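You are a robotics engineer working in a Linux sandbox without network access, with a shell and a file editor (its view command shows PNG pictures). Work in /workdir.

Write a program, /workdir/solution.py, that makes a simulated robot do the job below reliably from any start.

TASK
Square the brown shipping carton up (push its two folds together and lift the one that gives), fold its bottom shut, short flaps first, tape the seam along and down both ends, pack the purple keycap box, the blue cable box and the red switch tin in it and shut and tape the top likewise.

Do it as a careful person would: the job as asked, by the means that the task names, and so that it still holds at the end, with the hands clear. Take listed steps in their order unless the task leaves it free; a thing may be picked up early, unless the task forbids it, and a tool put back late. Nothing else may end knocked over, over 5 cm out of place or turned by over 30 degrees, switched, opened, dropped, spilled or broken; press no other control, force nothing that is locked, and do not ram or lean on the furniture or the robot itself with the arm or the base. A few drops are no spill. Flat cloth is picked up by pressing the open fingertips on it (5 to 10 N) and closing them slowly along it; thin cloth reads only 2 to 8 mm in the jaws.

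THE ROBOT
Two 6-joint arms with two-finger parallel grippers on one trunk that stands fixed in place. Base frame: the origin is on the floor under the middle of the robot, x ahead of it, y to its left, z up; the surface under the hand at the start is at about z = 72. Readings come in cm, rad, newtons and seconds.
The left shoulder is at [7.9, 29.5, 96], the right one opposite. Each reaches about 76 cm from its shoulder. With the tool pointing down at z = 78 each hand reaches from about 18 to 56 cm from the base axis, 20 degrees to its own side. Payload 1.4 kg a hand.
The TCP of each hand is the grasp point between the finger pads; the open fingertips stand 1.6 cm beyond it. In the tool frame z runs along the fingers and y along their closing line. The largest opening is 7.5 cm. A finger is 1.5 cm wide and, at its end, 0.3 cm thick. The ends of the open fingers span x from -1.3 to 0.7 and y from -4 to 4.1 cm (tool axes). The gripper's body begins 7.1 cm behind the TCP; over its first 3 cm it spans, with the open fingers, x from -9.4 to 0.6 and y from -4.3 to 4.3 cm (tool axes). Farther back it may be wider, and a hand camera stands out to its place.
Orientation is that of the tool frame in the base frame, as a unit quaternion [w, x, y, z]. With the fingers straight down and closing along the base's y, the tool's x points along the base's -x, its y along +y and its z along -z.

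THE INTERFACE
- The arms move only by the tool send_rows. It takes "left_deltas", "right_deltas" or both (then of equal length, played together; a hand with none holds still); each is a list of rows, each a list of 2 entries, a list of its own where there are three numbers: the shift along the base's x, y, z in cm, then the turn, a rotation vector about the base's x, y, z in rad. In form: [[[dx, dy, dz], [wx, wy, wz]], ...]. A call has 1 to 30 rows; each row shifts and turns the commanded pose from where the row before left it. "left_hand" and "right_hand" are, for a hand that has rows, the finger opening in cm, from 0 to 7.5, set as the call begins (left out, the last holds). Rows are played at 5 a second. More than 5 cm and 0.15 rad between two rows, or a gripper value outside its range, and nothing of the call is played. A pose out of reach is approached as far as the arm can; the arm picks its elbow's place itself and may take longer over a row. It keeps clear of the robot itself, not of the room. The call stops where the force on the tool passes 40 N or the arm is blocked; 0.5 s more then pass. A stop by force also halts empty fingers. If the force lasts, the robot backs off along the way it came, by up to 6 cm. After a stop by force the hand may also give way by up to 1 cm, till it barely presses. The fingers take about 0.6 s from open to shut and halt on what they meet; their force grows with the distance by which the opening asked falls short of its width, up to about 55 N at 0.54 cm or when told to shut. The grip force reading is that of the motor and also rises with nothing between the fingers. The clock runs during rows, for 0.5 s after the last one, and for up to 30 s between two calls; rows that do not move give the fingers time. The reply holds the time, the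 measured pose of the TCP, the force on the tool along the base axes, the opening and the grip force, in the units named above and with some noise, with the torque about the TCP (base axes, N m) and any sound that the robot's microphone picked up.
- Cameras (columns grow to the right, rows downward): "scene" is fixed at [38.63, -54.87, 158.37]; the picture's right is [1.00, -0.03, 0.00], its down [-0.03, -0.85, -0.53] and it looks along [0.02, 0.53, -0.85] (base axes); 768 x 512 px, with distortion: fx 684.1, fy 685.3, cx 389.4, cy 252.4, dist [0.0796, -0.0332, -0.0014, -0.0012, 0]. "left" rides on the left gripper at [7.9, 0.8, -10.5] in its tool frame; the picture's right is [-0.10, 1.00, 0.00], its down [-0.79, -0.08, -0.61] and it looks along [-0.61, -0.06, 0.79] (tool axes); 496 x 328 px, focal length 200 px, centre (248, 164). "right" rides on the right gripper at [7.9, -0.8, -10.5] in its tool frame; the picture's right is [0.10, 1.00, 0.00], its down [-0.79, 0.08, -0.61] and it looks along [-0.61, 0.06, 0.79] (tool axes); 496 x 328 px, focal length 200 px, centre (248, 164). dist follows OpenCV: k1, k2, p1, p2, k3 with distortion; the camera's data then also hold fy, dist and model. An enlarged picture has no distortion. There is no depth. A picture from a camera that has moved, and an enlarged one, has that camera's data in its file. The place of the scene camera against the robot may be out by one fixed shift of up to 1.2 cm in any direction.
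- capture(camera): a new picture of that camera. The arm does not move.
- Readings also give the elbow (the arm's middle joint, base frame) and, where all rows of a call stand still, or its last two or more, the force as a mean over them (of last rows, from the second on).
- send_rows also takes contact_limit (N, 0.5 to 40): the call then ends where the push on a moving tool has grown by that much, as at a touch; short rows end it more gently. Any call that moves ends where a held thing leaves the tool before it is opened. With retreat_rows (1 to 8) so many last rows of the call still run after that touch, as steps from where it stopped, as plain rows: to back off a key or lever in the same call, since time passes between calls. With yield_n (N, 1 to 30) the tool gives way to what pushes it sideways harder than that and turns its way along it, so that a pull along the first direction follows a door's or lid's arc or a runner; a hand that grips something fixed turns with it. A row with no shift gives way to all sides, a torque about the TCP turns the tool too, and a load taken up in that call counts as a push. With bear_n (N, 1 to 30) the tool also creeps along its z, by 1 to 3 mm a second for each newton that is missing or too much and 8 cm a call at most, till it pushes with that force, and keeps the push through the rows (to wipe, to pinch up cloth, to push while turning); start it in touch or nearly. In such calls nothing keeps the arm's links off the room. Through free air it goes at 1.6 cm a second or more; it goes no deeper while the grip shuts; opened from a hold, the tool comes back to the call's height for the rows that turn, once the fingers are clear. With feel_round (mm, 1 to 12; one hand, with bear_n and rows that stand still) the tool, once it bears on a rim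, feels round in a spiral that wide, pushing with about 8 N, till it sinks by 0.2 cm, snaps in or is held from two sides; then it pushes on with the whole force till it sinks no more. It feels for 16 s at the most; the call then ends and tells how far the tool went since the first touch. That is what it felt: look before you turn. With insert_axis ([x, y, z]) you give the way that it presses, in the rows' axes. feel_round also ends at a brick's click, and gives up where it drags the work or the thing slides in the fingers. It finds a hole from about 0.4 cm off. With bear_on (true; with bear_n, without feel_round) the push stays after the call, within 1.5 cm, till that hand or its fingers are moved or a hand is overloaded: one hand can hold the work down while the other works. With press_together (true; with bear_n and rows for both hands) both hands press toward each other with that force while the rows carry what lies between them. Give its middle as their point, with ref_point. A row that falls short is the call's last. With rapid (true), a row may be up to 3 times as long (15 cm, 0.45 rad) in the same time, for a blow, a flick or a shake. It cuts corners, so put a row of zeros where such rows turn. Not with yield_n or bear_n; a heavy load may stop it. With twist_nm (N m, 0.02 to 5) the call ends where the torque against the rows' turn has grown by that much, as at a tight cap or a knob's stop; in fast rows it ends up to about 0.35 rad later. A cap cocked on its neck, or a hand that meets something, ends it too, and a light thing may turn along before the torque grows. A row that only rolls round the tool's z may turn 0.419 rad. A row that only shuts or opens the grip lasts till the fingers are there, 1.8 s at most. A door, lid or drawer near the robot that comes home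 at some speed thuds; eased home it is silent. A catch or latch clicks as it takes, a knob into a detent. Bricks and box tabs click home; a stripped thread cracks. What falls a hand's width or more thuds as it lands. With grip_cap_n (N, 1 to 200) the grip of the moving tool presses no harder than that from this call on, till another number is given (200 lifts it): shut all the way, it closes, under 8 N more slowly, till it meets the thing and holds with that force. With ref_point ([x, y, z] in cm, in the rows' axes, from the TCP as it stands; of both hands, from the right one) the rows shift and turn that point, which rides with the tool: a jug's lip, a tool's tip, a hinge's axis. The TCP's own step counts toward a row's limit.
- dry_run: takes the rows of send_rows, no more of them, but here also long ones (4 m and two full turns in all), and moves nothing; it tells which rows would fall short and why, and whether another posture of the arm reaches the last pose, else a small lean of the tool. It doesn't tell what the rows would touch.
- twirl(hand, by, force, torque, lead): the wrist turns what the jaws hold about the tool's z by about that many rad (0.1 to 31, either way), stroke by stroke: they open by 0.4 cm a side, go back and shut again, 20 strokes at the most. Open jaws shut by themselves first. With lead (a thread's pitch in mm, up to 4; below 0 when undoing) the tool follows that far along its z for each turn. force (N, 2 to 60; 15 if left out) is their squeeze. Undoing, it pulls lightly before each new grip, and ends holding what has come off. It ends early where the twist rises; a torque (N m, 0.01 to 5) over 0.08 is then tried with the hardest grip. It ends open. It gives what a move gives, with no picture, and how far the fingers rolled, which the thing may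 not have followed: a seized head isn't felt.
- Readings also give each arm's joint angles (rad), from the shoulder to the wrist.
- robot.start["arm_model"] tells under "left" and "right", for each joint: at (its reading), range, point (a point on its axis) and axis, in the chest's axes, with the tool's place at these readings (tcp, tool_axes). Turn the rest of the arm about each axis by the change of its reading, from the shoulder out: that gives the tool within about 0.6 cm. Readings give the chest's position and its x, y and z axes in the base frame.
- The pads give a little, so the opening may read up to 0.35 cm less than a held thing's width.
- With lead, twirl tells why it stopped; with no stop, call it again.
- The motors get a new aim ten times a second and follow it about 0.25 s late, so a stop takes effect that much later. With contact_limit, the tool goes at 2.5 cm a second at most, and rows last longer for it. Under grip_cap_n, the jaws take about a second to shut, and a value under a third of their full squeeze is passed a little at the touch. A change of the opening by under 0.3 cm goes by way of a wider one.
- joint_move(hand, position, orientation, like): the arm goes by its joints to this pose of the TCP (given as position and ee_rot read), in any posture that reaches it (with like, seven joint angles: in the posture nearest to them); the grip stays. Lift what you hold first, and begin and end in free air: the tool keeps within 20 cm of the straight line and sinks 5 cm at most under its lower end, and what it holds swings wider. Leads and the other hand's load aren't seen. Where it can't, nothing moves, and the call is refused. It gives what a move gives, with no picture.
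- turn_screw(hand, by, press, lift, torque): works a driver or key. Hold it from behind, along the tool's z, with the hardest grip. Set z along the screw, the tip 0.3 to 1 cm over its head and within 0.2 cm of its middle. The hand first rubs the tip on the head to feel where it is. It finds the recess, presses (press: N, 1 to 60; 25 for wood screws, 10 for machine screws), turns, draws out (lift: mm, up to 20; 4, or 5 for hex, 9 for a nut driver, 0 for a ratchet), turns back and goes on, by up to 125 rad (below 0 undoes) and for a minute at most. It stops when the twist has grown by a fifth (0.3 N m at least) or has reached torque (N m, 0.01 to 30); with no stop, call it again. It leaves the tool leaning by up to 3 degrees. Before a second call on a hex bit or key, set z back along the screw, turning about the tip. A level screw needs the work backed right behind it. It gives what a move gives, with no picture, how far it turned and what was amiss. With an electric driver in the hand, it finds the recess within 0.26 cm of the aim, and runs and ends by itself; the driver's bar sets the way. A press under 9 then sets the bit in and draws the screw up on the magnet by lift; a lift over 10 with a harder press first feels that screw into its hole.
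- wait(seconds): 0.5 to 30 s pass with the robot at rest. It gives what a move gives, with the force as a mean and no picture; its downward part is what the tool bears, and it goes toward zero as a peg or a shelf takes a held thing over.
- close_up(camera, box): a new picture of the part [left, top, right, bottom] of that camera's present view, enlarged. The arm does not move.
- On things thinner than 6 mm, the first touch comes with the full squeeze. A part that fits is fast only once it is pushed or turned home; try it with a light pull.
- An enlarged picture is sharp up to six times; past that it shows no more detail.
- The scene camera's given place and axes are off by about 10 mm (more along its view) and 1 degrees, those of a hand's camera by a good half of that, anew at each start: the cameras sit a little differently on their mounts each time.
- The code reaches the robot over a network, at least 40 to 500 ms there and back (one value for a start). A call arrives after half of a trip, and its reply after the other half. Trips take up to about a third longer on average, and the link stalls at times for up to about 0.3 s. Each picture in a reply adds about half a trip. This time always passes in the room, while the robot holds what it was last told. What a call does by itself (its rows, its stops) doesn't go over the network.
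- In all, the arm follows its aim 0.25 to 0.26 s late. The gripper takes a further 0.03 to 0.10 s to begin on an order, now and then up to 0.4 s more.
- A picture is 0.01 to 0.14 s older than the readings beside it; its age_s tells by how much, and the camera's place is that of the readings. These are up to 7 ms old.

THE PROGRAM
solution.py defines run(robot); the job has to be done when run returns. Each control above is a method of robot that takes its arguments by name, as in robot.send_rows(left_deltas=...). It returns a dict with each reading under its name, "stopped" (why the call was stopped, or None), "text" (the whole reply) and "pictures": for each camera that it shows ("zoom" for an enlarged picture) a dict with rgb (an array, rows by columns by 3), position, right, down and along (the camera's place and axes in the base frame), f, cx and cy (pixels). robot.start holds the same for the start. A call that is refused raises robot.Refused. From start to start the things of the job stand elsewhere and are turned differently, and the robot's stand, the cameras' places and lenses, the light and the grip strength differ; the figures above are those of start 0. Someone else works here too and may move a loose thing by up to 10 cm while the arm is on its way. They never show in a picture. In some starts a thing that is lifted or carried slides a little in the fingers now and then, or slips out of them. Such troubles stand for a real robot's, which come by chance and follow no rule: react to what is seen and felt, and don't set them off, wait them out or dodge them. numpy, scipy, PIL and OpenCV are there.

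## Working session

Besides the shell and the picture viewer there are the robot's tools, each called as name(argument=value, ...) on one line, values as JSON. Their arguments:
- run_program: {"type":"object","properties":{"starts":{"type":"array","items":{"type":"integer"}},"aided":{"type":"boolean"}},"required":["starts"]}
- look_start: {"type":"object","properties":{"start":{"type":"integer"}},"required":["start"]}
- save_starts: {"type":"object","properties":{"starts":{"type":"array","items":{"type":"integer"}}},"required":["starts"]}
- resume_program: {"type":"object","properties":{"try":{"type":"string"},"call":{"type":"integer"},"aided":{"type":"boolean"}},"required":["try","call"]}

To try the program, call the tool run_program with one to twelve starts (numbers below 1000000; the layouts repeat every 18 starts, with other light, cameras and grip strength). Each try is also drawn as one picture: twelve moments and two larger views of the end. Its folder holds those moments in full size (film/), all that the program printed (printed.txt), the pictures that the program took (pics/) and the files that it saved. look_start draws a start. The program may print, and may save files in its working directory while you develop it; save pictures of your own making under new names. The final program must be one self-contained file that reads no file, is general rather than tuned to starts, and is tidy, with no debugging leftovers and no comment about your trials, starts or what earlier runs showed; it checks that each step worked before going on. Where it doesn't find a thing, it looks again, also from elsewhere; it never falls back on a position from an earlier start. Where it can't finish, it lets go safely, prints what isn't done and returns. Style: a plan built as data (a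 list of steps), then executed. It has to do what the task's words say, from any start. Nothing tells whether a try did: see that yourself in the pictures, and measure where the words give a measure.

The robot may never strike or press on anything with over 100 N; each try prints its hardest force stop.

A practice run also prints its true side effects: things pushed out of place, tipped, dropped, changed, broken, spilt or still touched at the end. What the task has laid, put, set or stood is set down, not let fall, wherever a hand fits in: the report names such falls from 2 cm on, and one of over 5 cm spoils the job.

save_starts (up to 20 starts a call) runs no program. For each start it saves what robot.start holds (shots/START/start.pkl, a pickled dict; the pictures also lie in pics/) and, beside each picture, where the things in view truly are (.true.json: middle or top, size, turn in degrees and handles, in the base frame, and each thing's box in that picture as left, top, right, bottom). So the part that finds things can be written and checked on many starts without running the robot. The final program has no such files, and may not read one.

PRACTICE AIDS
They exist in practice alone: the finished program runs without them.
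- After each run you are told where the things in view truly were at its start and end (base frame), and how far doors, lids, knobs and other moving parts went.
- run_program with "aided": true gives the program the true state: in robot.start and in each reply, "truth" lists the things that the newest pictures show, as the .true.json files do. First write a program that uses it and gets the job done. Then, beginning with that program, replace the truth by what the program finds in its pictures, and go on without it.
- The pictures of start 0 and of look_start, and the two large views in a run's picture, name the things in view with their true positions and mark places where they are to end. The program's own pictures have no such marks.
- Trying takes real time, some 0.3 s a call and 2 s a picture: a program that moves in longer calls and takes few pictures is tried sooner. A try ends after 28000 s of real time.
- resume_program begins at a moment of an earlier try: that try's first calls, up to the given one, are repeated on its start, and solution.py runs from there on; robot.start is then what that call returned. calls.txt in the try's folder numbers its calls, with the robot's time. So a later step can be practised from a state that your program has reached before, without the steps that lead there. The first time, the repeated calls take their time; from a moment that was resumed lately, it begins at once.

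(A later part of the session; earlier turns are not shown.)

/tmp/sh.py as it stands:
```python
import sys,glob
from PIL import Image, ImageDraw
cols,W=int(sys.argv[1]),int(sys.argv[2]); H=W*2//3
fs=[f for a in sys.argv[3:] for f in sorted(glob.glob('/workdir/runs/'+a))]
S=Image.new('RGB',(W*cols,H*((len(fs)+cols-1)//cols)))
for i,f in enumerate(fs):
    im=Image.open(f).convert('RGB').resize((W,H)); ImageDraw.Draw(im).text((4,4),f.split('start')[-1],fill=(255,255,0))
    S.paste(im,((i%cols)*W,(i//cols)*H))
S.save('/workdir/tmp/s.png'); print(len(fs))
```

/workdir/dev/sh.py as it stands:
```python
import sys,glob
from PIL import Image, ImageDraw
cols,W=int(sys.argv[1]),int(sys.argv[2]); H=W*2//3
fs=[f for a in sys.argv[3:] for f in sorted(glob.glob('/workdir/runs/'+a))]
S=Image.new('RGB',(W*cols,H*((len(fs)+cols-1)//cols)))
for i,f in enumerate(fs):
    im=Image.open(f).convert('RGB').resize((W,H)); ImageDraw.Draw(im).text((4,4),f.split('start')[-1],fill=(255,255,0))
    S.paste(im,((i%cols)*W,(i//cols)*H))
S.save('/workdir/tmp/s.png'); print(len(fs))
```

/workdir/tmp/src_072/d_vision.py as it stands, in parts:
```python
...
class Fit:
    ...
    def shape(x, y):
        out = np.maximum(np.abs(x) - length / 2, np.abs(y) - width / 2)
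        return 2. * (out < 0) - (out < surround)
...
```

```bash
cd /workdir; grep -n "" runs/077_start227/log.txt | tail -75 | cut -c1-260; ls runs/077_start227 | grep jpg | tail -32 | tr '\n' ' '
```

```text
220:#643 -11.8 -6.3 15 [  0.4 -12.6  -3.4] [ 2.  6. -6.] rip
221:#644 -12.6 -4.3 15 [ -0.8 -12.5  -3. ] [-0.  5.  1.]
222:#645 -12.6 -2.3 15 [ -0.9 -12.5  -2. ] [1. 5. 1.] rip
223:#646 -12.6 -0.4 15 [ -0.6 -12.6  -0.5] [1. 5. 1.]
224:#647 -12.6 0.4 15 [ -0.4 -12.8   0.3] [2. 4. 1.] rip
225:#648 -13.2 1.3 15 [ -0.  -13.3   1.3] [ 1.  0. -0.]
226:#649 -12.9 3.4 15 [  0.  -13.3   2.6] [1. 0. 0.]
227:#650 -10.7 3.2 15 [  0.2 -13.    2.6] [2. 1. 1.]
228:#651 -9.1 3.2 15 [  0.2 -12.7   2.7] [2. 2. 0.]
229:#652 -7.8 3.2 15 [  0.3 -12.4   2.8] [2. 3. 1.]
230:#653 -6.8 1.4 15 [ -1.  -12.4  -1.2] [ 2.  3. -1.]
231:#654 -9.7 -1.2 15 [ -0.3 -12.8  -3.1] [ 0.  1. -1.]
232:#655 -7.7 -3.1 15 [  0.8 -12.5  -3.2] [ 3.  3. -7.]
233:#656 -5.6 -3.2 15 [  0.8 -12.1  -3.2] [ 2.  3. -7.] rip
234:#657 -3.6 -3.2 15 [  0.7 -11.7  -3.2] [ 1.  4. -6.]
235:#658 -1.5 -3.2 15 [  0.6 -11.3  -3.2] [ 1.  5. -6.]
236:#659 0.5 -3.2 15 [  0.4 -10.8  -3.3] [ 1.  6. -4.]
237:#659 T [ 45.6 -16.1  77.9] 45 t90 w90 b 89 90 89 90 t 90 90 90 85
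238:#667  l [49.6 -7.3 84. ] err [1.8 1.9 0.2] [3. 3. 6.] felt [  0.7  -8.9 -11.9] gap 0.0
239:#670 3.0 -3.3 0 [-1.2 -1.1 -3.2] [ 4.  2. -8.]
240:  [671] heard: snap
241:#671 5.0 -3.2 -25 [-5.2 -0.  -3.9] [ 1.  6. -2.] snap
242:#672 7.0 -3.9 -52 [-8.3 -0.2 -3.7] [ 5.  7. -2.]
243:#673 8.8 -3.7 -52 [-8.7  1.2 -3.6] [ 6.  7. -1.]
244:#674 9.6 -3.6 -52 [-8.5  2.1 -3.6] [ 7.  6. -1.]
245:#675 10.4 -3.6 -52 [-8.3  2.9 -3.5] [ 7.  5. -1.]
246:#676 11.2 -3.5 -52 [-8.1  3.7 -3.6] [ 7.  5. -1.]
247:#677 12.0 -3.6 -52 [-7.7  4.6 -3.6] [ 8.  4. -1.]
248:#678 12.8 -3.6 -52 [-7.   5.7 -3.6] [ 8.  3. -2.]
249:#679 13.6 -3.6 -52 [-6.3  7.1 -3.8] [ 8.  2. -2.]
250:#680 13.6 -3.5 -52 [-5.6  7.4 -3.2] [10.  1.  2.]
251:#681 13.2 -6.4 -52 [-5.   6.9 -4. ] [11. -2. -3.]
252:#682 11.6 -6.4 -52 [-4.   6.1 -4. ] [ 8. -6. -4.]
253:#683 13.6 -3.7 -52 [-1.3 10.4 -2.3] [ 3.  1. -1.]
254:#684 13.2 -7.0 -52 [-0.6  9.1 -2.7] [ 3.  0. -8.]
255:#685 11.6 -7.0 -52 [-1.5  7.3 -3.5] [ 5. -5. -6.]
256:#686 13.6 -3.2 -52 [-0.3 11.5 -2.3] [ 2.  0. -1.]
257:#687 13.2 -7.6 -52 [ 0.3  9.8 -3. ] [ 3. -1. -9.]
258:#688 11.6 -7.6 -52 [-0.9  7.6 -3.9] [ 3. -3. -6.]
259:#689 7.6 -8.0 -52 [-1.6  3.8 -5.1] [ 5. -6. -7.]
260:#690 7.6 -9.6 -52 [-1.1  3.1 -5.3] [ 3. -5. -9.]
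261:#691 7.6 -11.0 -52 [-0.6  2.6 -5.3] [  3.  -4. -11.]
262:#692 9.6 -10.6 -52 [-1.   4.3 -5.2] [ 0.  5. -8.]
263:#692 T [32.5 -1.5 77.9] -23 t90 w89 b 89 90 89 90 t 87 59 90 11
264:#695 15.0 0.0 -45 [ 1.7 15.2  0.8] [ 1. -1. -1.]
265:#696 14.0 7.0 -20 [ 1.3 14.5  7.9] [-0. -0. -1.]
266:#707 see [ 45.7 -16.2  77.9] 44 w90 [90. 90. 90. 90.] 0.02 6 T? [32.4 -1.6 77.9] -24 t90 w89? b 89? 90? 89? 90? t 79? 16? 80? 13?
267:#708 see [31.4  0.5 78. ] 84 w92 [90. 88. 91. 87.] 0.30 40 T? [32.4 -1.6 77.9] -24 t90 w89? b 89? 90? 89? 90? t 79? 16? 80? 13?
268:#709 see [31.6  0.  78. ] 87 w93 [90. 88. 91. 77.] 0.32 47 T? [32.4 -1.6 77.9] -24 t90 w89? b 89? 90? 89? 90? t 79? 16? 80? 13?
269:Could not tape the top: the carton is not as it should be
270:#709 TROUBLE #709 the carton is not as it should be [('seal', 1852), ('see_carton', 1189)] T? [32.4 -1.6 77.9] -24 t90 w89? b 89? 90? 89? 90? t 79? 16? 80? 13?
271:#719 see [31.7  0.2 78. ] 89 w94 [90. 89. 90. 83.] 0.31 51 T? [32.4 -1.6 77.9] -24 t90 w89? b 89? 90? 89? 90? t 79? 16? 80? 13?
272:#719 see [32.  -1.5 77.9] -23 w89 [80. 57. 77. 35.] 0.56 145 T? [32.4 -1.6 77.9] -24 t90 w89? b 89? 90? 89? 90? t 79? 16? 80? 13?
273:#737 gun True [0.6 1.4 0. ] 1.1205320391758633
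274:#738 see [ 45.8 -15.6  77.9] 44 w90 [90. 90. 90. 90.] 0.03 7 T? [32.4 -1.6 77.9] -24 t90 w89? b 89? 90? 89? 90? t 79? 16? 80? 13?
275:#739 see [31.2  0.6 78.1] 83 w92 [90. 88. 91. 94.] 0.33 48 T? [32.4 -1.6 77.9] -24 t90 w89? b 89? 90? 89? 90? t 79? 16? 80? 13?
276:#741 see [31.2  0.7 78.1] 83 w92 [90. 88. 90. 93.] 0.32 50 T? [32.4 -1.6 77.9] -24 t90 w89? b 89? 90? 89? 90? t 79? 16? 80? 13?
277:Could not tape the top: the carton is not as it should be
278:#741 TROUBLE #741 the carton is not as it should be [('seal', 1846), ('have_at', 1635), ('see_carton', 1189)] T? [32.4 -1.6 77.9] -24 t90 w89? b 89? 90? 89? 90? t 79? 16? 80? 13?
279:#750 see [31.7  0.2 78. ] 90 w95 [90. 89. 85. 81.] 0.34 52 T? [32.4 -1.6 77.9] -24 t90 w89? b 89? 90? 89? 90? t 79? 16? 80? 13?
280:#750 see [32.  -1.5 77.9] -23 w89 [80. 67. 77. 22.] 0.59 150 T? [32.4 -1.6 77.9] -24 t90 w89? b 89? 90? 89? 90? t 79? 16? 80? 13?
281:#753 see [ 44.8 -15.7  78. ] 41 w90 [90. 90. 90. 90.] 0.02 5 T? [32.4 -1.6 77.9] -24 t90 w89? b 89? 90? 89? 90? t 79? 16? 80? 13?
282:#754 see [30.5  1.8 78.1] 70 w91 [ 86. 102.  98. 113.] 0.37 57 T? [32.4 -1.6 77.9] -24 t90 w89? b 89? 90? 89? 90? t 79? 16? 80? 13?
283:#755 see [31.4  0.4 78.1] 84 w92 [90. 87. 90. 86.] 0.32 41 T? [32.4 -1.6 77.9] -24 t90 w89? b 89? 90? 89? 90? t 79? 16? 80? 13?
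284:Could not tape the top: the carton is not as it should be
285:#755 TROUBLE #755 the carton is not as it should be [('seal', 1846), ('have_at', 1635), ('see_carton', 1189)] T? [32.4 -1.6 77.9] -24 t90 w89? b 89? 90? 89? 90? t 79? 16? 80? 13?
286:#765 see [31.7  0.2 78. ] 89 w94 [90. 89. 84. 82.] 0.32 51 T? [32.4 -1.6 77.9] -24 t90 w89? b 89? 90? 89? 90? t 79? 16? 80? 13?
287:#765 see [32.  -1.5 77.9] -23 w89 [79. 65. 77. 22.] 0.58 144 T? [32.4 -1.6 77.9] -24 t90 w89? b 89? 90? 89? 90? t 79? 16? 80? 13?
288:#768 see [ 45.5 -15.8  77.9] 42 w90 [90. 90. 90. 90.] 0.03 6 T? [32.4 -1.6 77.9] -24 t90 w89? b 89? 90? 89? 90? t 79? 16? 80? 13?
289:#769 see [31.4  0.5 78. ] 84 w92 [90. 95. 89. 88.] 0.34 46 T? [32.4 -1.6 77.9] -24 t90 w89? b 89? 90? 89? 90? t 79? 16? 80? 13?
290:#770 see [31.8 -0.7 78. ] 85 w91 [89. 89. 90. 76.] 0.28 46 T? [32.4 -1.6 77.9] -24 t90 w89? b 89? 90? 89? 90? t 79? 16? 80? 13?
291:Could not tape the top: the carton is not as it should be
292:#770 TROUBLE #770 the carton is not as it should be [('seal', 1846), ('have_at', 1635), ('see_carton', 1189)] T? [32.4 -1.6 77.9] -24 t90 w89? b 89? 90? 89? 90? t 79? 16? 80? 13?
293:#780 see [31.7  0.2 78. ] 90 w94 [90. 89. 84. 80.] 0.32 50 T? [32.4 -1.6 77.9] -24 t90 w89? b 89? 90? 89? 90? t 79? 16? 80? 13?
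294:#780 see [32.  -1.5 77.9] -23 w89 [80. 70. 77. 35.] 0.57 144 T? [32.4 -1.6 77.9] -24 t90 w89? b 89? 90? 89? 90? t 79? 16? 80? 13?
v168_c719.jpg v169_c719.jpg v170_c738.jpg v171_c739.jpg v172_c741.jpg v173_fail741.jpg v174_fail741.jpg v175_fail741.jpg v176_c750.jpg v177_c750.jpg v178_c750.jpg v179_c750.jpg v180_c753.jpg v181_c754.jpg v182_c755.jpg v183_fail755.jpg v184_fail755.jpg v185_fail755.jpg v186_c765.jpg v187_c765.jpg v188_c765.jpg v189_c765.jpg v190_c768.jpg v191_c769.jpg v192_c770.jpg v193_fail770.jpg v194_fail770.jpg v195_fail770.jpg v196_c780.jpg v197_c780.jpg v198_c780.jpg v199_c780.jpg 
```

```bash
cd /workdir; cat src/h_gun.py; cat src/f_see.py
```

```text
    # ---- the tape gun

    def gun_grasp(self, gun, hold):
        return gun.centre + rz(gun.turn) @ Gun.GRIP, rz(gun.turn) @ hold

    def grasp_gun(self, hold):
        """Lift the gun a little by its handle, the right hand having this orientation in the gun's axes."""
        arm, body = self.right, self.body

        def hovers():
            p, R = self.gun_grasp(self.gun, hold)
            return {arm: (p + Z * 8, R)}
        self.approach(lambda: self.find(self.gun), hovers, 6)
        p, R = self.gun_grasp(self.gun, hold)
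        body.move({arm: (p + Z * 4, R)}, step=2)
        body.move({arm: (p, R)}, step=1.2)
        body.settle(arm)
        body.shut(arm)
        self.check_grip(arm, 2.1, Gun.name)
        self.gun_hold = hold
        arm.load = 4.2, (vec(-.25, -1.3, 0) - Gun.GRIP) @ hold, carry(Gun.BALLS, -Gun.GRIP @ hold, hold.T)
        body.move({arm: arm.by(Z * 2.5)}, step=1.2)

    def put_gun(self):
        """Lay the gun down where it is meant to lie."""
        body, arm = self.body, self.right
        p, R = self.gun_grasp(self.gun, self.gun_hold)
        if norm(arm.pose[0] - p) > 5:
            self.go(arm, (p + Z * 10, R))
        body.move({arm: (p + Z * 2.5, R)}, step=2)
        body.move({arm: (p, R)}, step=.4)
        arm.load = None
        body.move({arm: (p, R)})
        body.grip(arm, 6)
        body.move({arm: (p + Z * 10, R)})

    def move_gun(self, target):
        """Move and turn the lying gun to another place."""
        arm = self.right

        def way(hold):
            start = self.gun.x, self.gun.y, target.turn + wrap(self.gun.turn - target.turn)
            places = np.linspace(start, (target.x, target.y, target.turn), 8)
            return [self.gun_grasp(Gun(*place, vec(2.5, 0, 0)), hold) for place in places]
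        holds = [ry(lean) @ rz(flip) @ DOWN for flip in (0, 180) for lean in (0, -10, -20, 15)]
        hold = max(holds, key=lambda hold: min(.15, *map(arm.margin, way(hold))))
        self.grasp_gun(hold)
        free = all(box_gap(arm.balls(arm.joints(pose)), stack(self.carton.boxes())) > 0 for pose in way(hold))
        self.body.move({arm: way(hold) if free else arm.by(Z * 10)})
        self.gun = replace(target)
        self.put_gun()
        self.find(self.gun)
        say('gun', free, self.gun.centre - target.centre, self.gun.turn - target.turn)
        if not self.gun.near(target, 3, 12):
            raise Trouble('the tape gun did not go where it should')

    def have_gun_at(self, target, distance, angle):
        self.find(self.gun)
        if not self.gun.near(target, distance, angle):
            self.move_gun(target)

    def turn_gun(self):
        """Have the gun lie aside, turned so that the hand can take it with the camera toward its nose."""
        home = self.gun_home = self.gun_home or replace(self.gun)
        options = [Gun(np.clip(home.x, 38, 43), home.y - 5, turn) for turn in range(45, 100, 5)]
        ready = max(options, key=lambda gun: min(.2, self.right.margin(self.gun_grasp(gun, TAPING_HOLD))))
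        self.have_gun_at(ready, 4.5, 16)

    def return_gun(self):
        if self.gun_home:
            self.have_gun_at(self.gun_home, 3, 12)

    # ---- finding things

    def pictures(self, point, width):
        """Pictures of the cameras that have a point in view."""
        def shows(arm):
            p, R = arm.pose
            way = (point - p) @ R - Eyes.LENS
            return norm(way) < 50 and unit(way) @ Eyes.SIGHT > .6
        return [self.eyes.scene(point, width)] + [self.eyes.hand(arm) for arm in self.body.arms if shows(arm)]

    def inside_board(self, points):
        return ((22, 38) - np.abs((np.atleast_2d(points)[:, :2] - self.board[:2]) @ rz(self.board[2])[:2, :2])).min(1)

    def ground(self, place):
        """The height from the board's top at which a thing rests."""
        return float(np.interp(self.inside_board(place)[0], (-4, -.3, 0), (-.9, -.1, 0)))

    def fit_thing(self, thing, places, pictures):
        """An item or the gun as it best fits pictures near any of these places, and the share of its edges that show."""
        def placed(x):
            return replace(thing, x=x[0], y=x[1], turn=x[2], lean=x[3:])
        if thing is not self.gun and thing.size[0] == thing.size[2]:
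            places = [(x, y, turn + more) for x, y, turn in places for more in range(0, 180, 30)]
        fits = [self.eyes.locate(lambda x: placed(x).boxes(), np.r_[place, self.ground(place), 0, 0], (1, 1, 7, .07, 1, 1),
                                 pictures, tone=thing.tone, spans=(28, 7), pitch=.5) for place in places]
        best = max(fits, key=lambda fit: fit.share * min(fit.count, 40), default=None)
        DEBUG_SPOT(thing, best)
        return (placed(best.x), best.share) if best and best.count >= 20 else (thing, 0)

    def spot(self, thing, pictures, middle, reach):
        """Look for an item or the gun round a place in these pictures; tells whether it is there."""
        for picture in pictures:
            eye = picture.pose[0]
            if self.carton.corner < 150 and norm((self.carton.centre - eye)[:2]) < norm((middle - eye)[:2]):
                picture.hide(np.pad(self.carton.corners(), ((0, 0), (0, 1))), .5)
        plan = plan_view(pictures, thing.tone, middle, reach, BOARD + (4.5 if thing is self.gun else 2.5))
        places = [] if thing.x is None else [(thing.x, thing.y, thing.turn)]
        if thing is self.gun:
            places.append(match(plan, middle, gun_shape, range(0, 360, 6))[1:])
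        else:
            places += [place for place in blobs(plan, middle, thing.size[0] * thing.size[1])
                       if box_gap(np.array([[*place[:2], BOARD + 3, 0]]), stack(self.gun.bulk())) > 2]
        seen, share = self.fit_thing(thing, places, pictures)
        if thing.name in self.handled and share < .85:
            fits = (seen, share), self.fit_thing(thing.tipped(), places, pictures)
            say('tipped?', thing.name, thing.size, '%.2f %.2f' % (share, fits[1][1]))
            seen, share = max(((item, shown + BARE_BOTTOM * item.round) for item, shown in fits), key=lambda fit: fit[1])
        if share >= .6:
            vars(thing).update(vars(seen))
        return share >= .6

    def peer(self, arm, point):
        """A hand's picture of a point from high up, on the arm's own side of it."""
        out = point - arm.base
        R = rz(bearing(out)) @ ry(-np.clip((norm(out[:2]) - 45) * 1.2, -10, 30)) @ DOWN
        self.go(arm, (point - R @ (Eyes.SIGHT * 34 + Eyes.LENS), R), 7.5)
        return self.eyes.hand(arm)

    def look_from(self, arm, point, offset):
        """A hand's picture of a point from so far off it, with the wrist rolled as suits the arm."""
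        boxes = self.obstacles()
        turns = [frame(-offset, Z) @ rz(roll) @ frame(Eyes.SIGHT, X).T for roll in range(-180, 180, 15)]
        self.go(arm, max(((point + offset - R @ Eyes.LENS, R) for R in turns), key=lambda pose: self.ease(arm, [pose], boxes, 7.5)), 7.5)
        return self.eyes.hand(arm)

    def find(self, thing):
        """Locate an item or the gun: where it was last seen, else all over the board. Gives how far it had moved."""
        known = thing.x is not None
        last = thing.centre if known else vec(*self.board[:2], BOARD) + Y * (-28 if thing is self.gun else 28)
        if not (known and self.spot(thing, self.pictures(last, 60), last, 24)):
            arm = self.right if thing is self.gun else self.left
            for point in last, last + X * 8, last - X * 8, last - Y * arm.sign * 20, last - Y * arm.sign * 35:
                if self.spot(thing, [self.peer(arm, point), self.eyes.scene()], point, 32):
                    break
            else:
                raise Trouble(f'the {thing.name} is not to be seen')
        return norm(thing.centre - last)

    def survey(self):
        """Find the gun, the things to pack and the bare table left of the work."""
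        self.find(self.gun)
        self.go(self.right, self.right.away)
        middle = vec(*self.board[:2], BOARD) + Y * 30
        pictures = [self.eyes.scene(middle, 80)] + [self.peer(self.left, at) for at in (SHELF, SHELF + X * 14, middle + X * 8)]
        for item in self.items.values():
            if not self.spot(item, pictures, middle, 32):
                self.find(item)
        self.bare = cv2.medianBlur(plan_view(pictures, 'bare', SHELF, 30, BOARD - .5), 5)
        keep('survey', *pictures)

    @staticmethod
    def silhouette_search(carton, picture):
        """The place and turn, far round the last known ones, at which a carton best covers the brown in a picture."""
        brown = cv2.resize((picture.tones['card'] - .5) * picture.free, None, fx=.2, fy=.2, interpolation=cv2.INTER_AREA)
        origin = vec(carton.x, carton.y, 0)
        corners = carton.corners() - origin

        def cover(change):
            mask = np.zeros_like(brown)
            pixels = picture.project(corners @ rz(change[2]).T + origin + (*change[:2], 0)) / 5
            cv2.fillConvexPoly(mask, cv2.convexHull(np.rint(pixels).astype('int32')), 1)
            return (mask * brown).sum()
        return max(np.mgrid[-14:15:2, -14:15:2, -36:37:12].reshape(3, -1).T, key=cover) + carton.place

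    def fit_carton(self, carton, place, pictures, flaps, corner):
        """Fit a carton near a place to pictures, with so much doubt about the angles of flaps and corner."""
        def shaped(x):
            return replace(carton, x=x[0], y=x[1], turn=x[2], corner=x[3], flaps=x[4:8], lean=x[8:])
        flaps = np.broadcast_to(flaps, 4) * (carton.stance != 'lying') + .5
        fit = self.eyes.locate(lambda x: shaped(x).boxes(), np.r_[place, carton.corner, carton.flaps, 0, 0, 0],
                               np.r_[1.2, 1.2, 5, corner, flaps, .15, .3, .3], pictures)
        DEBUG_CARTON(shaped(fit.x), fit, pictures)
        return shaped(fit.x), fit

    def see_carton(self, flaps=0., corner=1.5):
        """Locate the carton, farther round and with the hands away if need be. Gives how far it had moved."""
        carton = self.carton
        for attempt, enough in enumerate((.7, .67, .6)):
            if attempt == 2:
                self.stand_back()
            pictures = self.pictures(carton.centre, 90 if attempt else 62)
            place = self.silhouette_search(carton, pictures[0]) if attempt else carton.place
            seen, fit = self.fit_carton(carton, place, pictures, np.add(flaps, 8 if attempt else 2), corner)
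            if fit.share > enough and fit.count > 30:
                self.carton = seen
                return seen.off(carton.place)
        raise Trouble('the carton is not as it should be')

    def reach(self, goals, gap):
        """Bring the hands to poses, one after the other."""
        body = self.body
        for arm in sorted(goals, key=lambda arm: -body.apart(arm, arm.joints(goals[arm]))):
            if body.apart(arm, arm.joints(goals[arm])) < 0:
                self.go(body.other(arm), body.other(arm).away)
            self.go(arm, goals[arm], gap[arm] if isinstance(gap, dict) else gap)

    def approach(self, look, hovers, gap):
        """Bring the hands to hovers() and look again, until the thing has stayed where it was."""
        self.reach(hovers(), gap)
        for _ in range(4):
            moved = look()
            self.reach(hovers(), gap)
            if moved < 1.5:
                return
        raise Trouble('the thing does not stay where it is')
```

```bash
cd /workdir; sed -n 196,221p runs/077_start227/log.txt | cut -c1-200; echo; grep -n -A16 "^#[0-9]* -14.0 -6.3 15" runs/077_start227/log.txt | head -18 | cut -c1-120; ls runs/077_start227 | grep -E "mid|held|end"; python3 dev/sh.py 3 520 '077_start227/v1[5-6]*mid*' '077_start227/v1[5-6]*held*' '077_start227/v1[5-6]*end*'
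```

```text
#578 held T [ 44.8 -10.   77.9] 5 t90 w90 b 89 89 89 89 t 97 -1 99 -1
#579 45 T [44.6 -9.8 77.9] 5 t90 w90 b 89 89 89 89 t 98 -1 100 41
#583 78 T [44.4 -9.9 77.9] 3 t90 w90 b 89 89 89 89 t 88 -1 88 76
#584 50 T [44.4 -9.9 77.9] 3 t90 w90 b 89 89 89 89 t 86 -1 86 48
#588 see [44.3 -9.5 77.8] 4 w89 [87. 43. 86. -2.] 0.90 312 T [44.4 -9.9 77.9] 3 t90 w90 b 89 89 89 89 t 86 -1 86 43
#588 SAVED 20 26s
#588 STEP 21 fold the near long flap of the top
#591 see [44.2 -9.9 78.1] 4 w89 [87. 44. 84. -2.] 0.85 307 T [44.4 -9.9 77.9] 3 t90 w90 b 89 89 89 89 t 86 -1 86 43
#596 pinch 0.26 T [44.5 -9.9 77.9] 4 t90 w90 b 89 89 89 89 t 86 0 86 43
#597 45 T [44.5 -9.9 77.9] 4 t90 w90 b 89 89 89 89 t 86 42 86 43
#599 78 T [44.4 -9.9 77.9] 5 t90 w90 b 89 89 89 89 t 88 77 88 43
#600 50 T [44.2 -9.7 78. ] 5 t90 w90 b 89 89 89 89 t 87 50 86 43
#604 see [44.1 -9.4 77.9] 5 w89 [87. 43. 86. 43.] 0.84 297 T [44.2 -9.7 77.9] 5 t90 w90 b 89 89 89 89 t 86 44 86 43
#604 SAVED 21 26s
#604 STEP 22 tape the top
#608 see [44.  -9.4 77.9] 5 w89 [87. 43. 81. 42.] 0.90 291 T [44.2 -9.7 77.9] 5 t90 w90 b 89 89 89 89 t 86 44 86 43
#613 see [44.  -9.5 77.9] 5 w89 [87. 42. 83. 44.] 0.86 253 T [44.2 -9.7 77.9] 5 t90 w90 b 89 89 89 89 t 86 44 86 43?
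#620 see [ 45.5 -16.1  78. ] 45 w89 [86. 43. 82. 44.] 0.86 227 T [ 45.6 -16.1  77.9] 45 t90 w90 b 89 89 89 89 t 86 44 86 43
#634 see [ 45.5 -15.9  77.9] 45 w90 [84. 42. 83. 43.] 0.96 313 T [ 45.6 -16.1  77.9] 45 t90 w90 b 89? 89 89 89 t 86 44 86 43
#637 4 [0.1 6.9 3.6] [-0.2 -0.1 -2.2] T [ 45.6 -16.1  77.9] 45 t90 w90 b 89 89 89 89 t 87 50 87 46
#638 2 [0.4 7.1 1.3] [ 0.3 -0.9 -9.4] T [ 45.6 -16.1  77.9] 45 t90 w90 b 89 89 89 89 t 88 76 88 61
#639 0.8 [0.6 7.2 0.2] [  0.1  -0.9 -12.5] T [ 45.6 -16.1  77.9] 45 t90 w90 b 89 89 89 89 t 89 90 89 74
#640 0.3 [ 0.4  7.2 -0. ] [  0.8  -1.5 -11.3] T [ 45.6 -16.1  77.9] 45 t90 w90 b 89 89 89 89 t 90 90 90 85
#642 -14.0 -6.3 15 [  0.8 -14.   -3.4] [ 3.  0. -6.]
#643 -11.8 -6.3 15 [  0.4 -12.6  -3.4] [ 2.  6. -6.] rip
#644 -12.6 -4.3 15 [ -0.8 -12.5  -3. ] [-0.  5.  1.]

95:#336 -14.0 -6.3 15 [ -0.5 -13.5  -6.8] [ 2. -1.  1.]
96-#337 -11.8 -6.3 15 [ -0.1 -11.8  -7. ] [3. 5. 0.]
97-#338 -11.8 -4.3 15 [  0.1 -11.8  -5.2] [1. 5. 1.]
98-#339 -11.8 -2.3 15 [  0.1 -11.8  -3.4] [1. 5. 1.] rip
99-#340 -11.8 -0.4 15 [  0.1 -11.8  -1.2] [1. 5. 1.] rip
100-#341 -11.8 0.4 15 [  0.1 -12.   -0.1] [1. 4. 1.]
101-#342 -12.4 0.9 15 [ -0.1 -12.2   0.9] [ 1. -0.  1.]
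102-#343 -12.1 3.4 15 [  0.1 -12.    3.3] [ 1. -0.  0.]
103-#344 -9.9 3.2 15 [-0.1 -9.6  2.8] [ 2. -0.  0.]
104-#345 -10.2 1.4 15 [ 0.  -9.6  1.6] [ 2. -0. -7.] rip
105-#346 -8.9 1.6 15 [ 0.1 -9.   1.6] [ 2.  1. -8.] rip
106-#347 -7.0 1.6 15 [ 0.1 -7.1  1.5] [ 2.  1. -8.] rip
107-#348 -5.2 1.5 15 [-0.  -5.5  1.5] [ 2.  1. -7.] rip
108-#349 -3.3 1.5 15 [-0.  -3.5  1.5] [ 2.  1. -8.] rip
109-#350 -1.4 1.5 15 [-0.  -1.6  1.5] [ 3.  1. -8.] rip
110-#351 0.5 1.5 15 [-0.   0.3  1.5] [ 3.  1. -8.] rip
111-#351 T [ 45.9 -16.1  85.3] 45 t90 w90 b 90 90 90 90 t 0? 1 0 0
--
v070_mid.jpg
v071_mid.jpg
v072_mid.jpg
v073_held.jpg
v074_held.jpg
v075_end.jpg
v076_end.jpg
v153_mid.jpg
v154_mid.jpg
v155_mid.jpg
v156_held.jpg
v157_held.jpg
v158_end.jpg
v159_end.jpg
7
```

View /workdir/tmp/s.png

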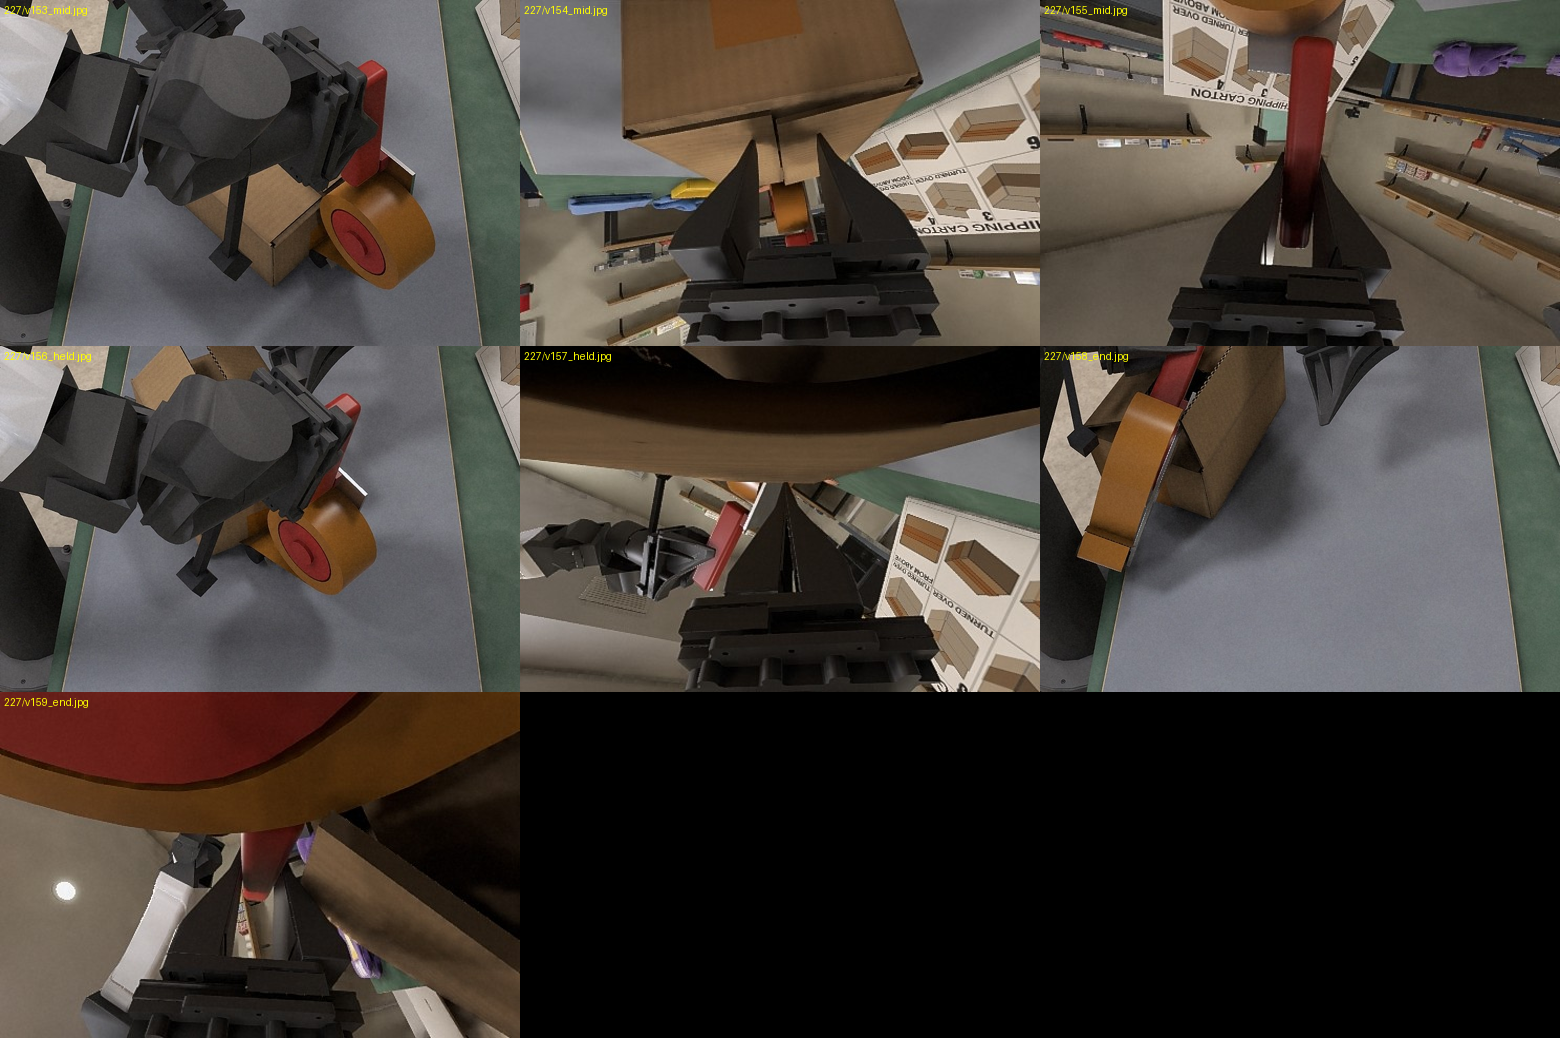

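```bash
cd /workdir; cat > /tmp/m.py <<'E'
import glob,re,os,cv2,numpy as np
fs=[]
for d in sorted(glob.glob('runs/07[57]_start*')):
    m=sorted(glob.glob(d+'/v*_mid.jpg'))
    fs+=m[2::3]
print(len(fs))
ims=[]
for f in fs:
    im=cv2.imread(f); h,w=im.shape[:2]; im=im[:, w//4:3*w//4]; im=cv2.resize(im,(130,172))
    cv2.putText(im,f.split('start')[1][:8],(2,12),0,.4,(0,255,255),1); ims.append(im)
while len(ims)%12: ims.append(ims[0]*0)
cv2.imwrite('tmp/s.png',np.vstack([np.hstack(ims[i:i+12]) for i in range(0,len(ims),12)]))
E
python3 /tmp/m.py; grep -n "class Gun" -A42 src/c_things.py; grep -n "TAPING_HOLD =" src/*.py
```

```text
43
126:class Gun:
127-    """The tape gun, lying on its side. Its origin is the roll's middle and its x points to the nose."""
128-    x: float
129-    y: float
130-    turn: float
131-    lean: np.ndarray = field(default_factory=lambda: np.zeros(3))
132-    name, tone = 'tape gun', 'red'
133-    ROLLER, GRIP = vec(10.1, -5.88, 0), vec(-8.25, -2.58, -.3)
134-    BALLS = np.array([(3 * cos(a), 3 * sin(a), 0, 3) for a in range(0, 360, 45)]
135-                     + [(x, -2.6, 0, 1.8) for x in (-7, -10, -13, -15, -17)]
136-                     + [(x, y, z, 1.3) for x, y in ((10.8, -5.9), (8.8, -3.8), (6.8, -2.8)) for z in (-1.7, 1.7)])
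137-
138-    @property
139-    def centre(self):
140-        return vec(self.x, self.y, BOARD + 2.9 + self.lean[0])
141-
142-    def near(self, other, distance, angle):
143-        return norm(self.centre - other.centre) < distance and abs(wrap(self.turn - other.turn)) < angle
144-
145-    def boxes(self):
146-        """Its red parts: the hub's face and the handle."""
147-        R = rz(self.turn)
148-        return disc(self.centre + Z * 2.4, 3.8, .1) + [(self.centre + R @ (-12.1, -2.58, 0), R, (6.5, 1.1, 1.5))]
149-
150-    def bulk(self):
151-        R = rz(self.turn)
152-        return [(self.centre + R @ m, R, half) for m, half in (
153-            ((0, 0, 0), (5.5, 5.5, 2.9)), ((-12.1, -2.58, 0), (6.5, 1.1, 1.5)), ((8.8, -4.2, 0), (3.3, 3, 2.9)))]
154-
155-
156-def board_rim(x, y, turn):
157-    """Points round the packing board's top."""
158-    corners = vec((-22, -38, 0), (22, -38, 0), (22, 38, 0), (-22, 38, 0), (-22, -38, 0))
159-    rim = [np.linspace(a, b, int(norm(b - a) / 2), endpoint=False) for a, b in zip(corners, corners[1:])]
160-    return np.vstack(rim) @ rz(turn).T + (x, y, BOARD)
161-
162-
src/e_job.py:7:TAPING_HOLD = ry(-20) @ rz(180) @ DOWN      # the hand in the axes of the gun while it tapes
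```

View /workdir/tmp/s.png

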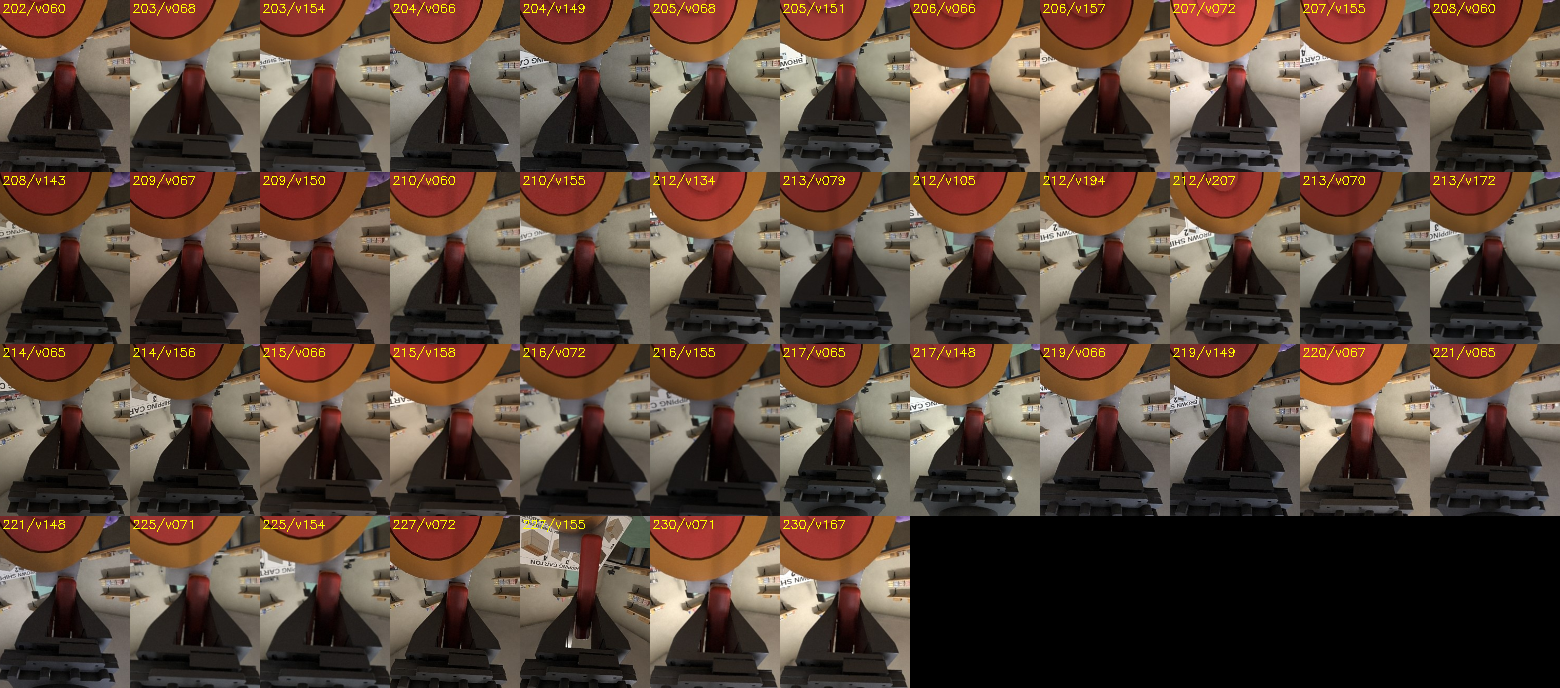

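```bash
cd /workdir; tail -42 runs/077_start220/log.txt | cut -c1-220; python3 dev/sh.py 3 520 '077_start220/v1*fail6[6]*' '077_start220/v1*fail69*' ; ls runs/077_start220 | grep fail; ls runs/077_start220/film | tail -4
```

```text
#645 see [ 45.7 -16.5  78.1] 44 w89 [88. 46. 85. 44.] 0.84 197 T [ 45.5 -16.9  77.9] 44 t90 w90 b 89 89 89 89? t 86 44 86 45
#658 see [ 45.9 -16.3  77.9] 44 w90 [84. 46. 87. 42.] 0.95 185 T [ 45.5 -16.9  77.9] 44 t90 w90 b 89? 89 89 89 t 86 44 86 45
#660 4 [-0.5  7.   3.5] [ 1.4 -1.2 -4.7] T [ 45.5 -16.9  77.9] 44 t90 w90 b 89? 89 89 89 t 87 51 87 51
#661 2 [-0.1  7.1  1.2] [ 0.4 -0.6 -9.3] T [ 45.5 -16.9  77.9] 44 t90 w90 b 89? 89 89 89 t 89 78 88 68
#662 0.8 [-0.1  7.2  0.3] [  1.9  -1.8 -14.9] T [ 45.5 -16.9  77.9] 44 t90 w90 b 89? 89 89 89 t 90 90 90 79
#663 0.3 [-0.5  7.1  0.1] [  2.4  -2.  -13.3] T [ 45.5 -16.9  77.9] 44 t90 w90 b 89? 89 89 89 t 90 90 90 87
  [664] heard: thud | stopped in row 27 (right hand): the held thing left the tool; the commanded pose is now the measured one
Could not tape the top: stopped in row 27 (right hand): the held thing left the tool; the commanded pose is now the measured one
#664 TROUBLE #664 stopped in row 27 (right hand): the held thing left the tool; the commanded pose is now th [('seal', 1849), ('tape', 1796), ('go', 971)] T [ 45.6 -16.9  77.9] 44 t90 w90 b 89 89 89 89 t 89 89 89 86
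  [673] left hand out of reach, approached as far as the arm can: row 21 (row 21: the arm can't take that pose from this posture; short by 2.2 cm and 0.035 rad)
Could not get clear: a move fell short
#681 see [ 46.  -16.5  77.9] 44 w89 [92. 96. 83. 93.] 0.87 255 T? [ 45.7 -17.   77.9] 44 t90 w90? b 89? 89? 89? 89? t 87? 52? 87? 50?
#681 see [ 46.1 -16.5  77.8] 44 w90 [83. 49. 87. 51.] 1.00 382 T? [ 45.7 -17.   77.9] 44 t90 w90? b 89? 89? 89? 89? t 87? 52? 87? 50?
#682 spot tape [ 43.6 -51.   44.    0.    0.    0. ] 0.00 0 [41.7, -54.2, 88.2] 43.0
#685 spot tape [ 59.8 -57.8  92.3  -0.5   0.    0. ] 0.41 42 [60.8, -62.2, 77.5] 97.0
#688 spot tape [ 60.  -57.8  94.7  -0.5   0.    0. ] 0.37 29 [60.8, -62.2, 77.5] 97.0
#691 spot tape [ 59.8 -58.3  91.7  -0.5   0.    0. ] 0.43 32 [60.8, -62.2, 77.5] 97.0
#694 spot tape [ 60.4 -57.5 210.   -0.4   0.    0. ] 0.18 11 [60.8, -62.2, 77.5] 97.0
#697 spot tape [ 43.6 -51.   44.    0.    0.    0. ] 0.00 0 [60.8, -62.2, 77.5] 97.0
Could not tape the top: the tape gun is not to be seen
#697 TROUBLE #697 the tape gun is not to be seen [('seal', 1845), ('turn_gun', 1403), ('have_gun_at', 1394)] T [ 45.7 -17.   77.9] 44 t90 w90 b 89? 89 89 89 t 87 52 87 50
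#706 see [ 46.1 -16.5  77.8] 44 w90 [83. 49. 87. 51.] 1.00 384 T? [ 45.7 -17.   77.9] 44 t90 w90? b 89? 89? 89? 89? t 87? 52? 87? 50?
#706 see [ 46.1 -16.5  77.8] 44 w90 [83. 49. 87. 50.] 1.00 386 T? [ 45.7 -17.   77.9] 44 t90 w90? b 89? 89? 89? 89? t 87? 52? 87? 50?
#707 spot tape [ 43.6 -51.   44.    0.    0.    0. ] 0.00 0 [60.8, -62.2, 77.5] 97.0
#710 spot tape [ 59.8 -57.8  92.5  -0.5   0.    0. ] 0.42 43 [60.8, -62.2, 77.5] 97.0
#713 spot tape [ 60.  -57.8  96.2  -0.5   0.    0. ] 0.40 31 [60.8, -62.2, 77.5] 97.0
  [714] right hand out of reach, approached as far as the arm can: row 4 (row 4: joint 4 at its end (1 is at the shoulder); short by 0.9 cm and 0.035 rad)
#718 spot tape [ 59.3 -57.8  93.2  -0.5   0.    0. ] 0.44 36 [60.8, -62.2, 77.5] 97.0
#721 spot tape [ 51.5 -46.6 114.5   0.    0.    0. ] 0.28 39 [60.8, -62.2, 77.5] 97.0
#724 spot tape [ 43.6 -51.   44.    0.    0.    0. ] 0.00 0 [60.8, -62.2, 77.5] 97.0
Could not tape the top: the tape gun is not to be seen
#724 TROUBLE #724 the tape gun is not to be seen [('seal', 1845), ('turn_gun', 1403), ('have_gun_at', 1394)] T [ 45.7 -17.   77.9] 44 t90 w90 b 89? 89 89 89 t 87 52 87 50
#734 see [ 46.1 -16.5  77.8] 44 w90 [83. 49. 88. 51.] 0.99 376 T? [ 45.7 -17.   77.9] 44 t90 w90? b 89? 89? 89? 89? t 87? 52? 87? 50?
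#734 see [ 46.1 -16.5  77.8] 44 w90 [83. 49. 87. 50.] 0.99 376 T? [ 45.7 -17.   77.9] 44 t90 w90? b 89? 89? 89? 89? t 87? 52? 87? 50?
#735 spot tape [ 43.6 -51.   44.    0.    0.    0. ] 0.00 0 [60.8, -62.2, 77.5] 97.0
#738 spot tape [ 59.8 -57.8  94.   -0.5   0.    0. ] 0.39 37 [60.8, -62.2, 77.5] 97.0
#741 spot tape [ 59.9 -57.8 180.   -0.5   0.    0. ] 0.17 19 [60.8, -62.2, 77.5] 97.0
#744 spot tape [ 59.1 -57.6  93.4  -0.5   0.    0. ] 0.47 39 [60.8, -62.2, 77.5] 97.0
#747 spot tape [ 57.  -58.3 234.   -0.4   0.    0. ] 0.12 16 [60.8, -62.2, 77.5] 97.0
#750 spot tape [ 43.6 -51.   44.    0.    0.    0. ] 0.00 0 [60.8, -62.2, 77.5] 97.0
Could not tape the top: the tape gun is not to be seen
#750 TROUBLE #750 the tape gun is not to be seen [('seal', 1845), ('turn_gun', 1403), ('have_gun_at', 1394)] T [ 45.7 -17.   77.9] 44 t90 w90 b 89? 89 89 89 t 87 52 87 50
6
v005_fail80.jpg
v006_fail80.jpg
v007_fail80.jpg
v106_fail491.jpg
v107_fail491.jpg
v108_fail491.jpg
v159_fail664.jpg
v160_fail664.jpg
v161_fail664.jpg
v177_fail697.jpg
v178_fail697.jpg
v179_fail697.jpg
v195_fail724.jpg
v196_fail724.jpg
v197_fail724.jpg
v213_fail750.jpg
v214_fail750.jpg
v215_fail750.jpg
v216_fail.jpg
v217_fail.jpg
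v218_fail.jpg
08_927s.png
09_1148s.png
10_1348s.png
11_1556s.png
```

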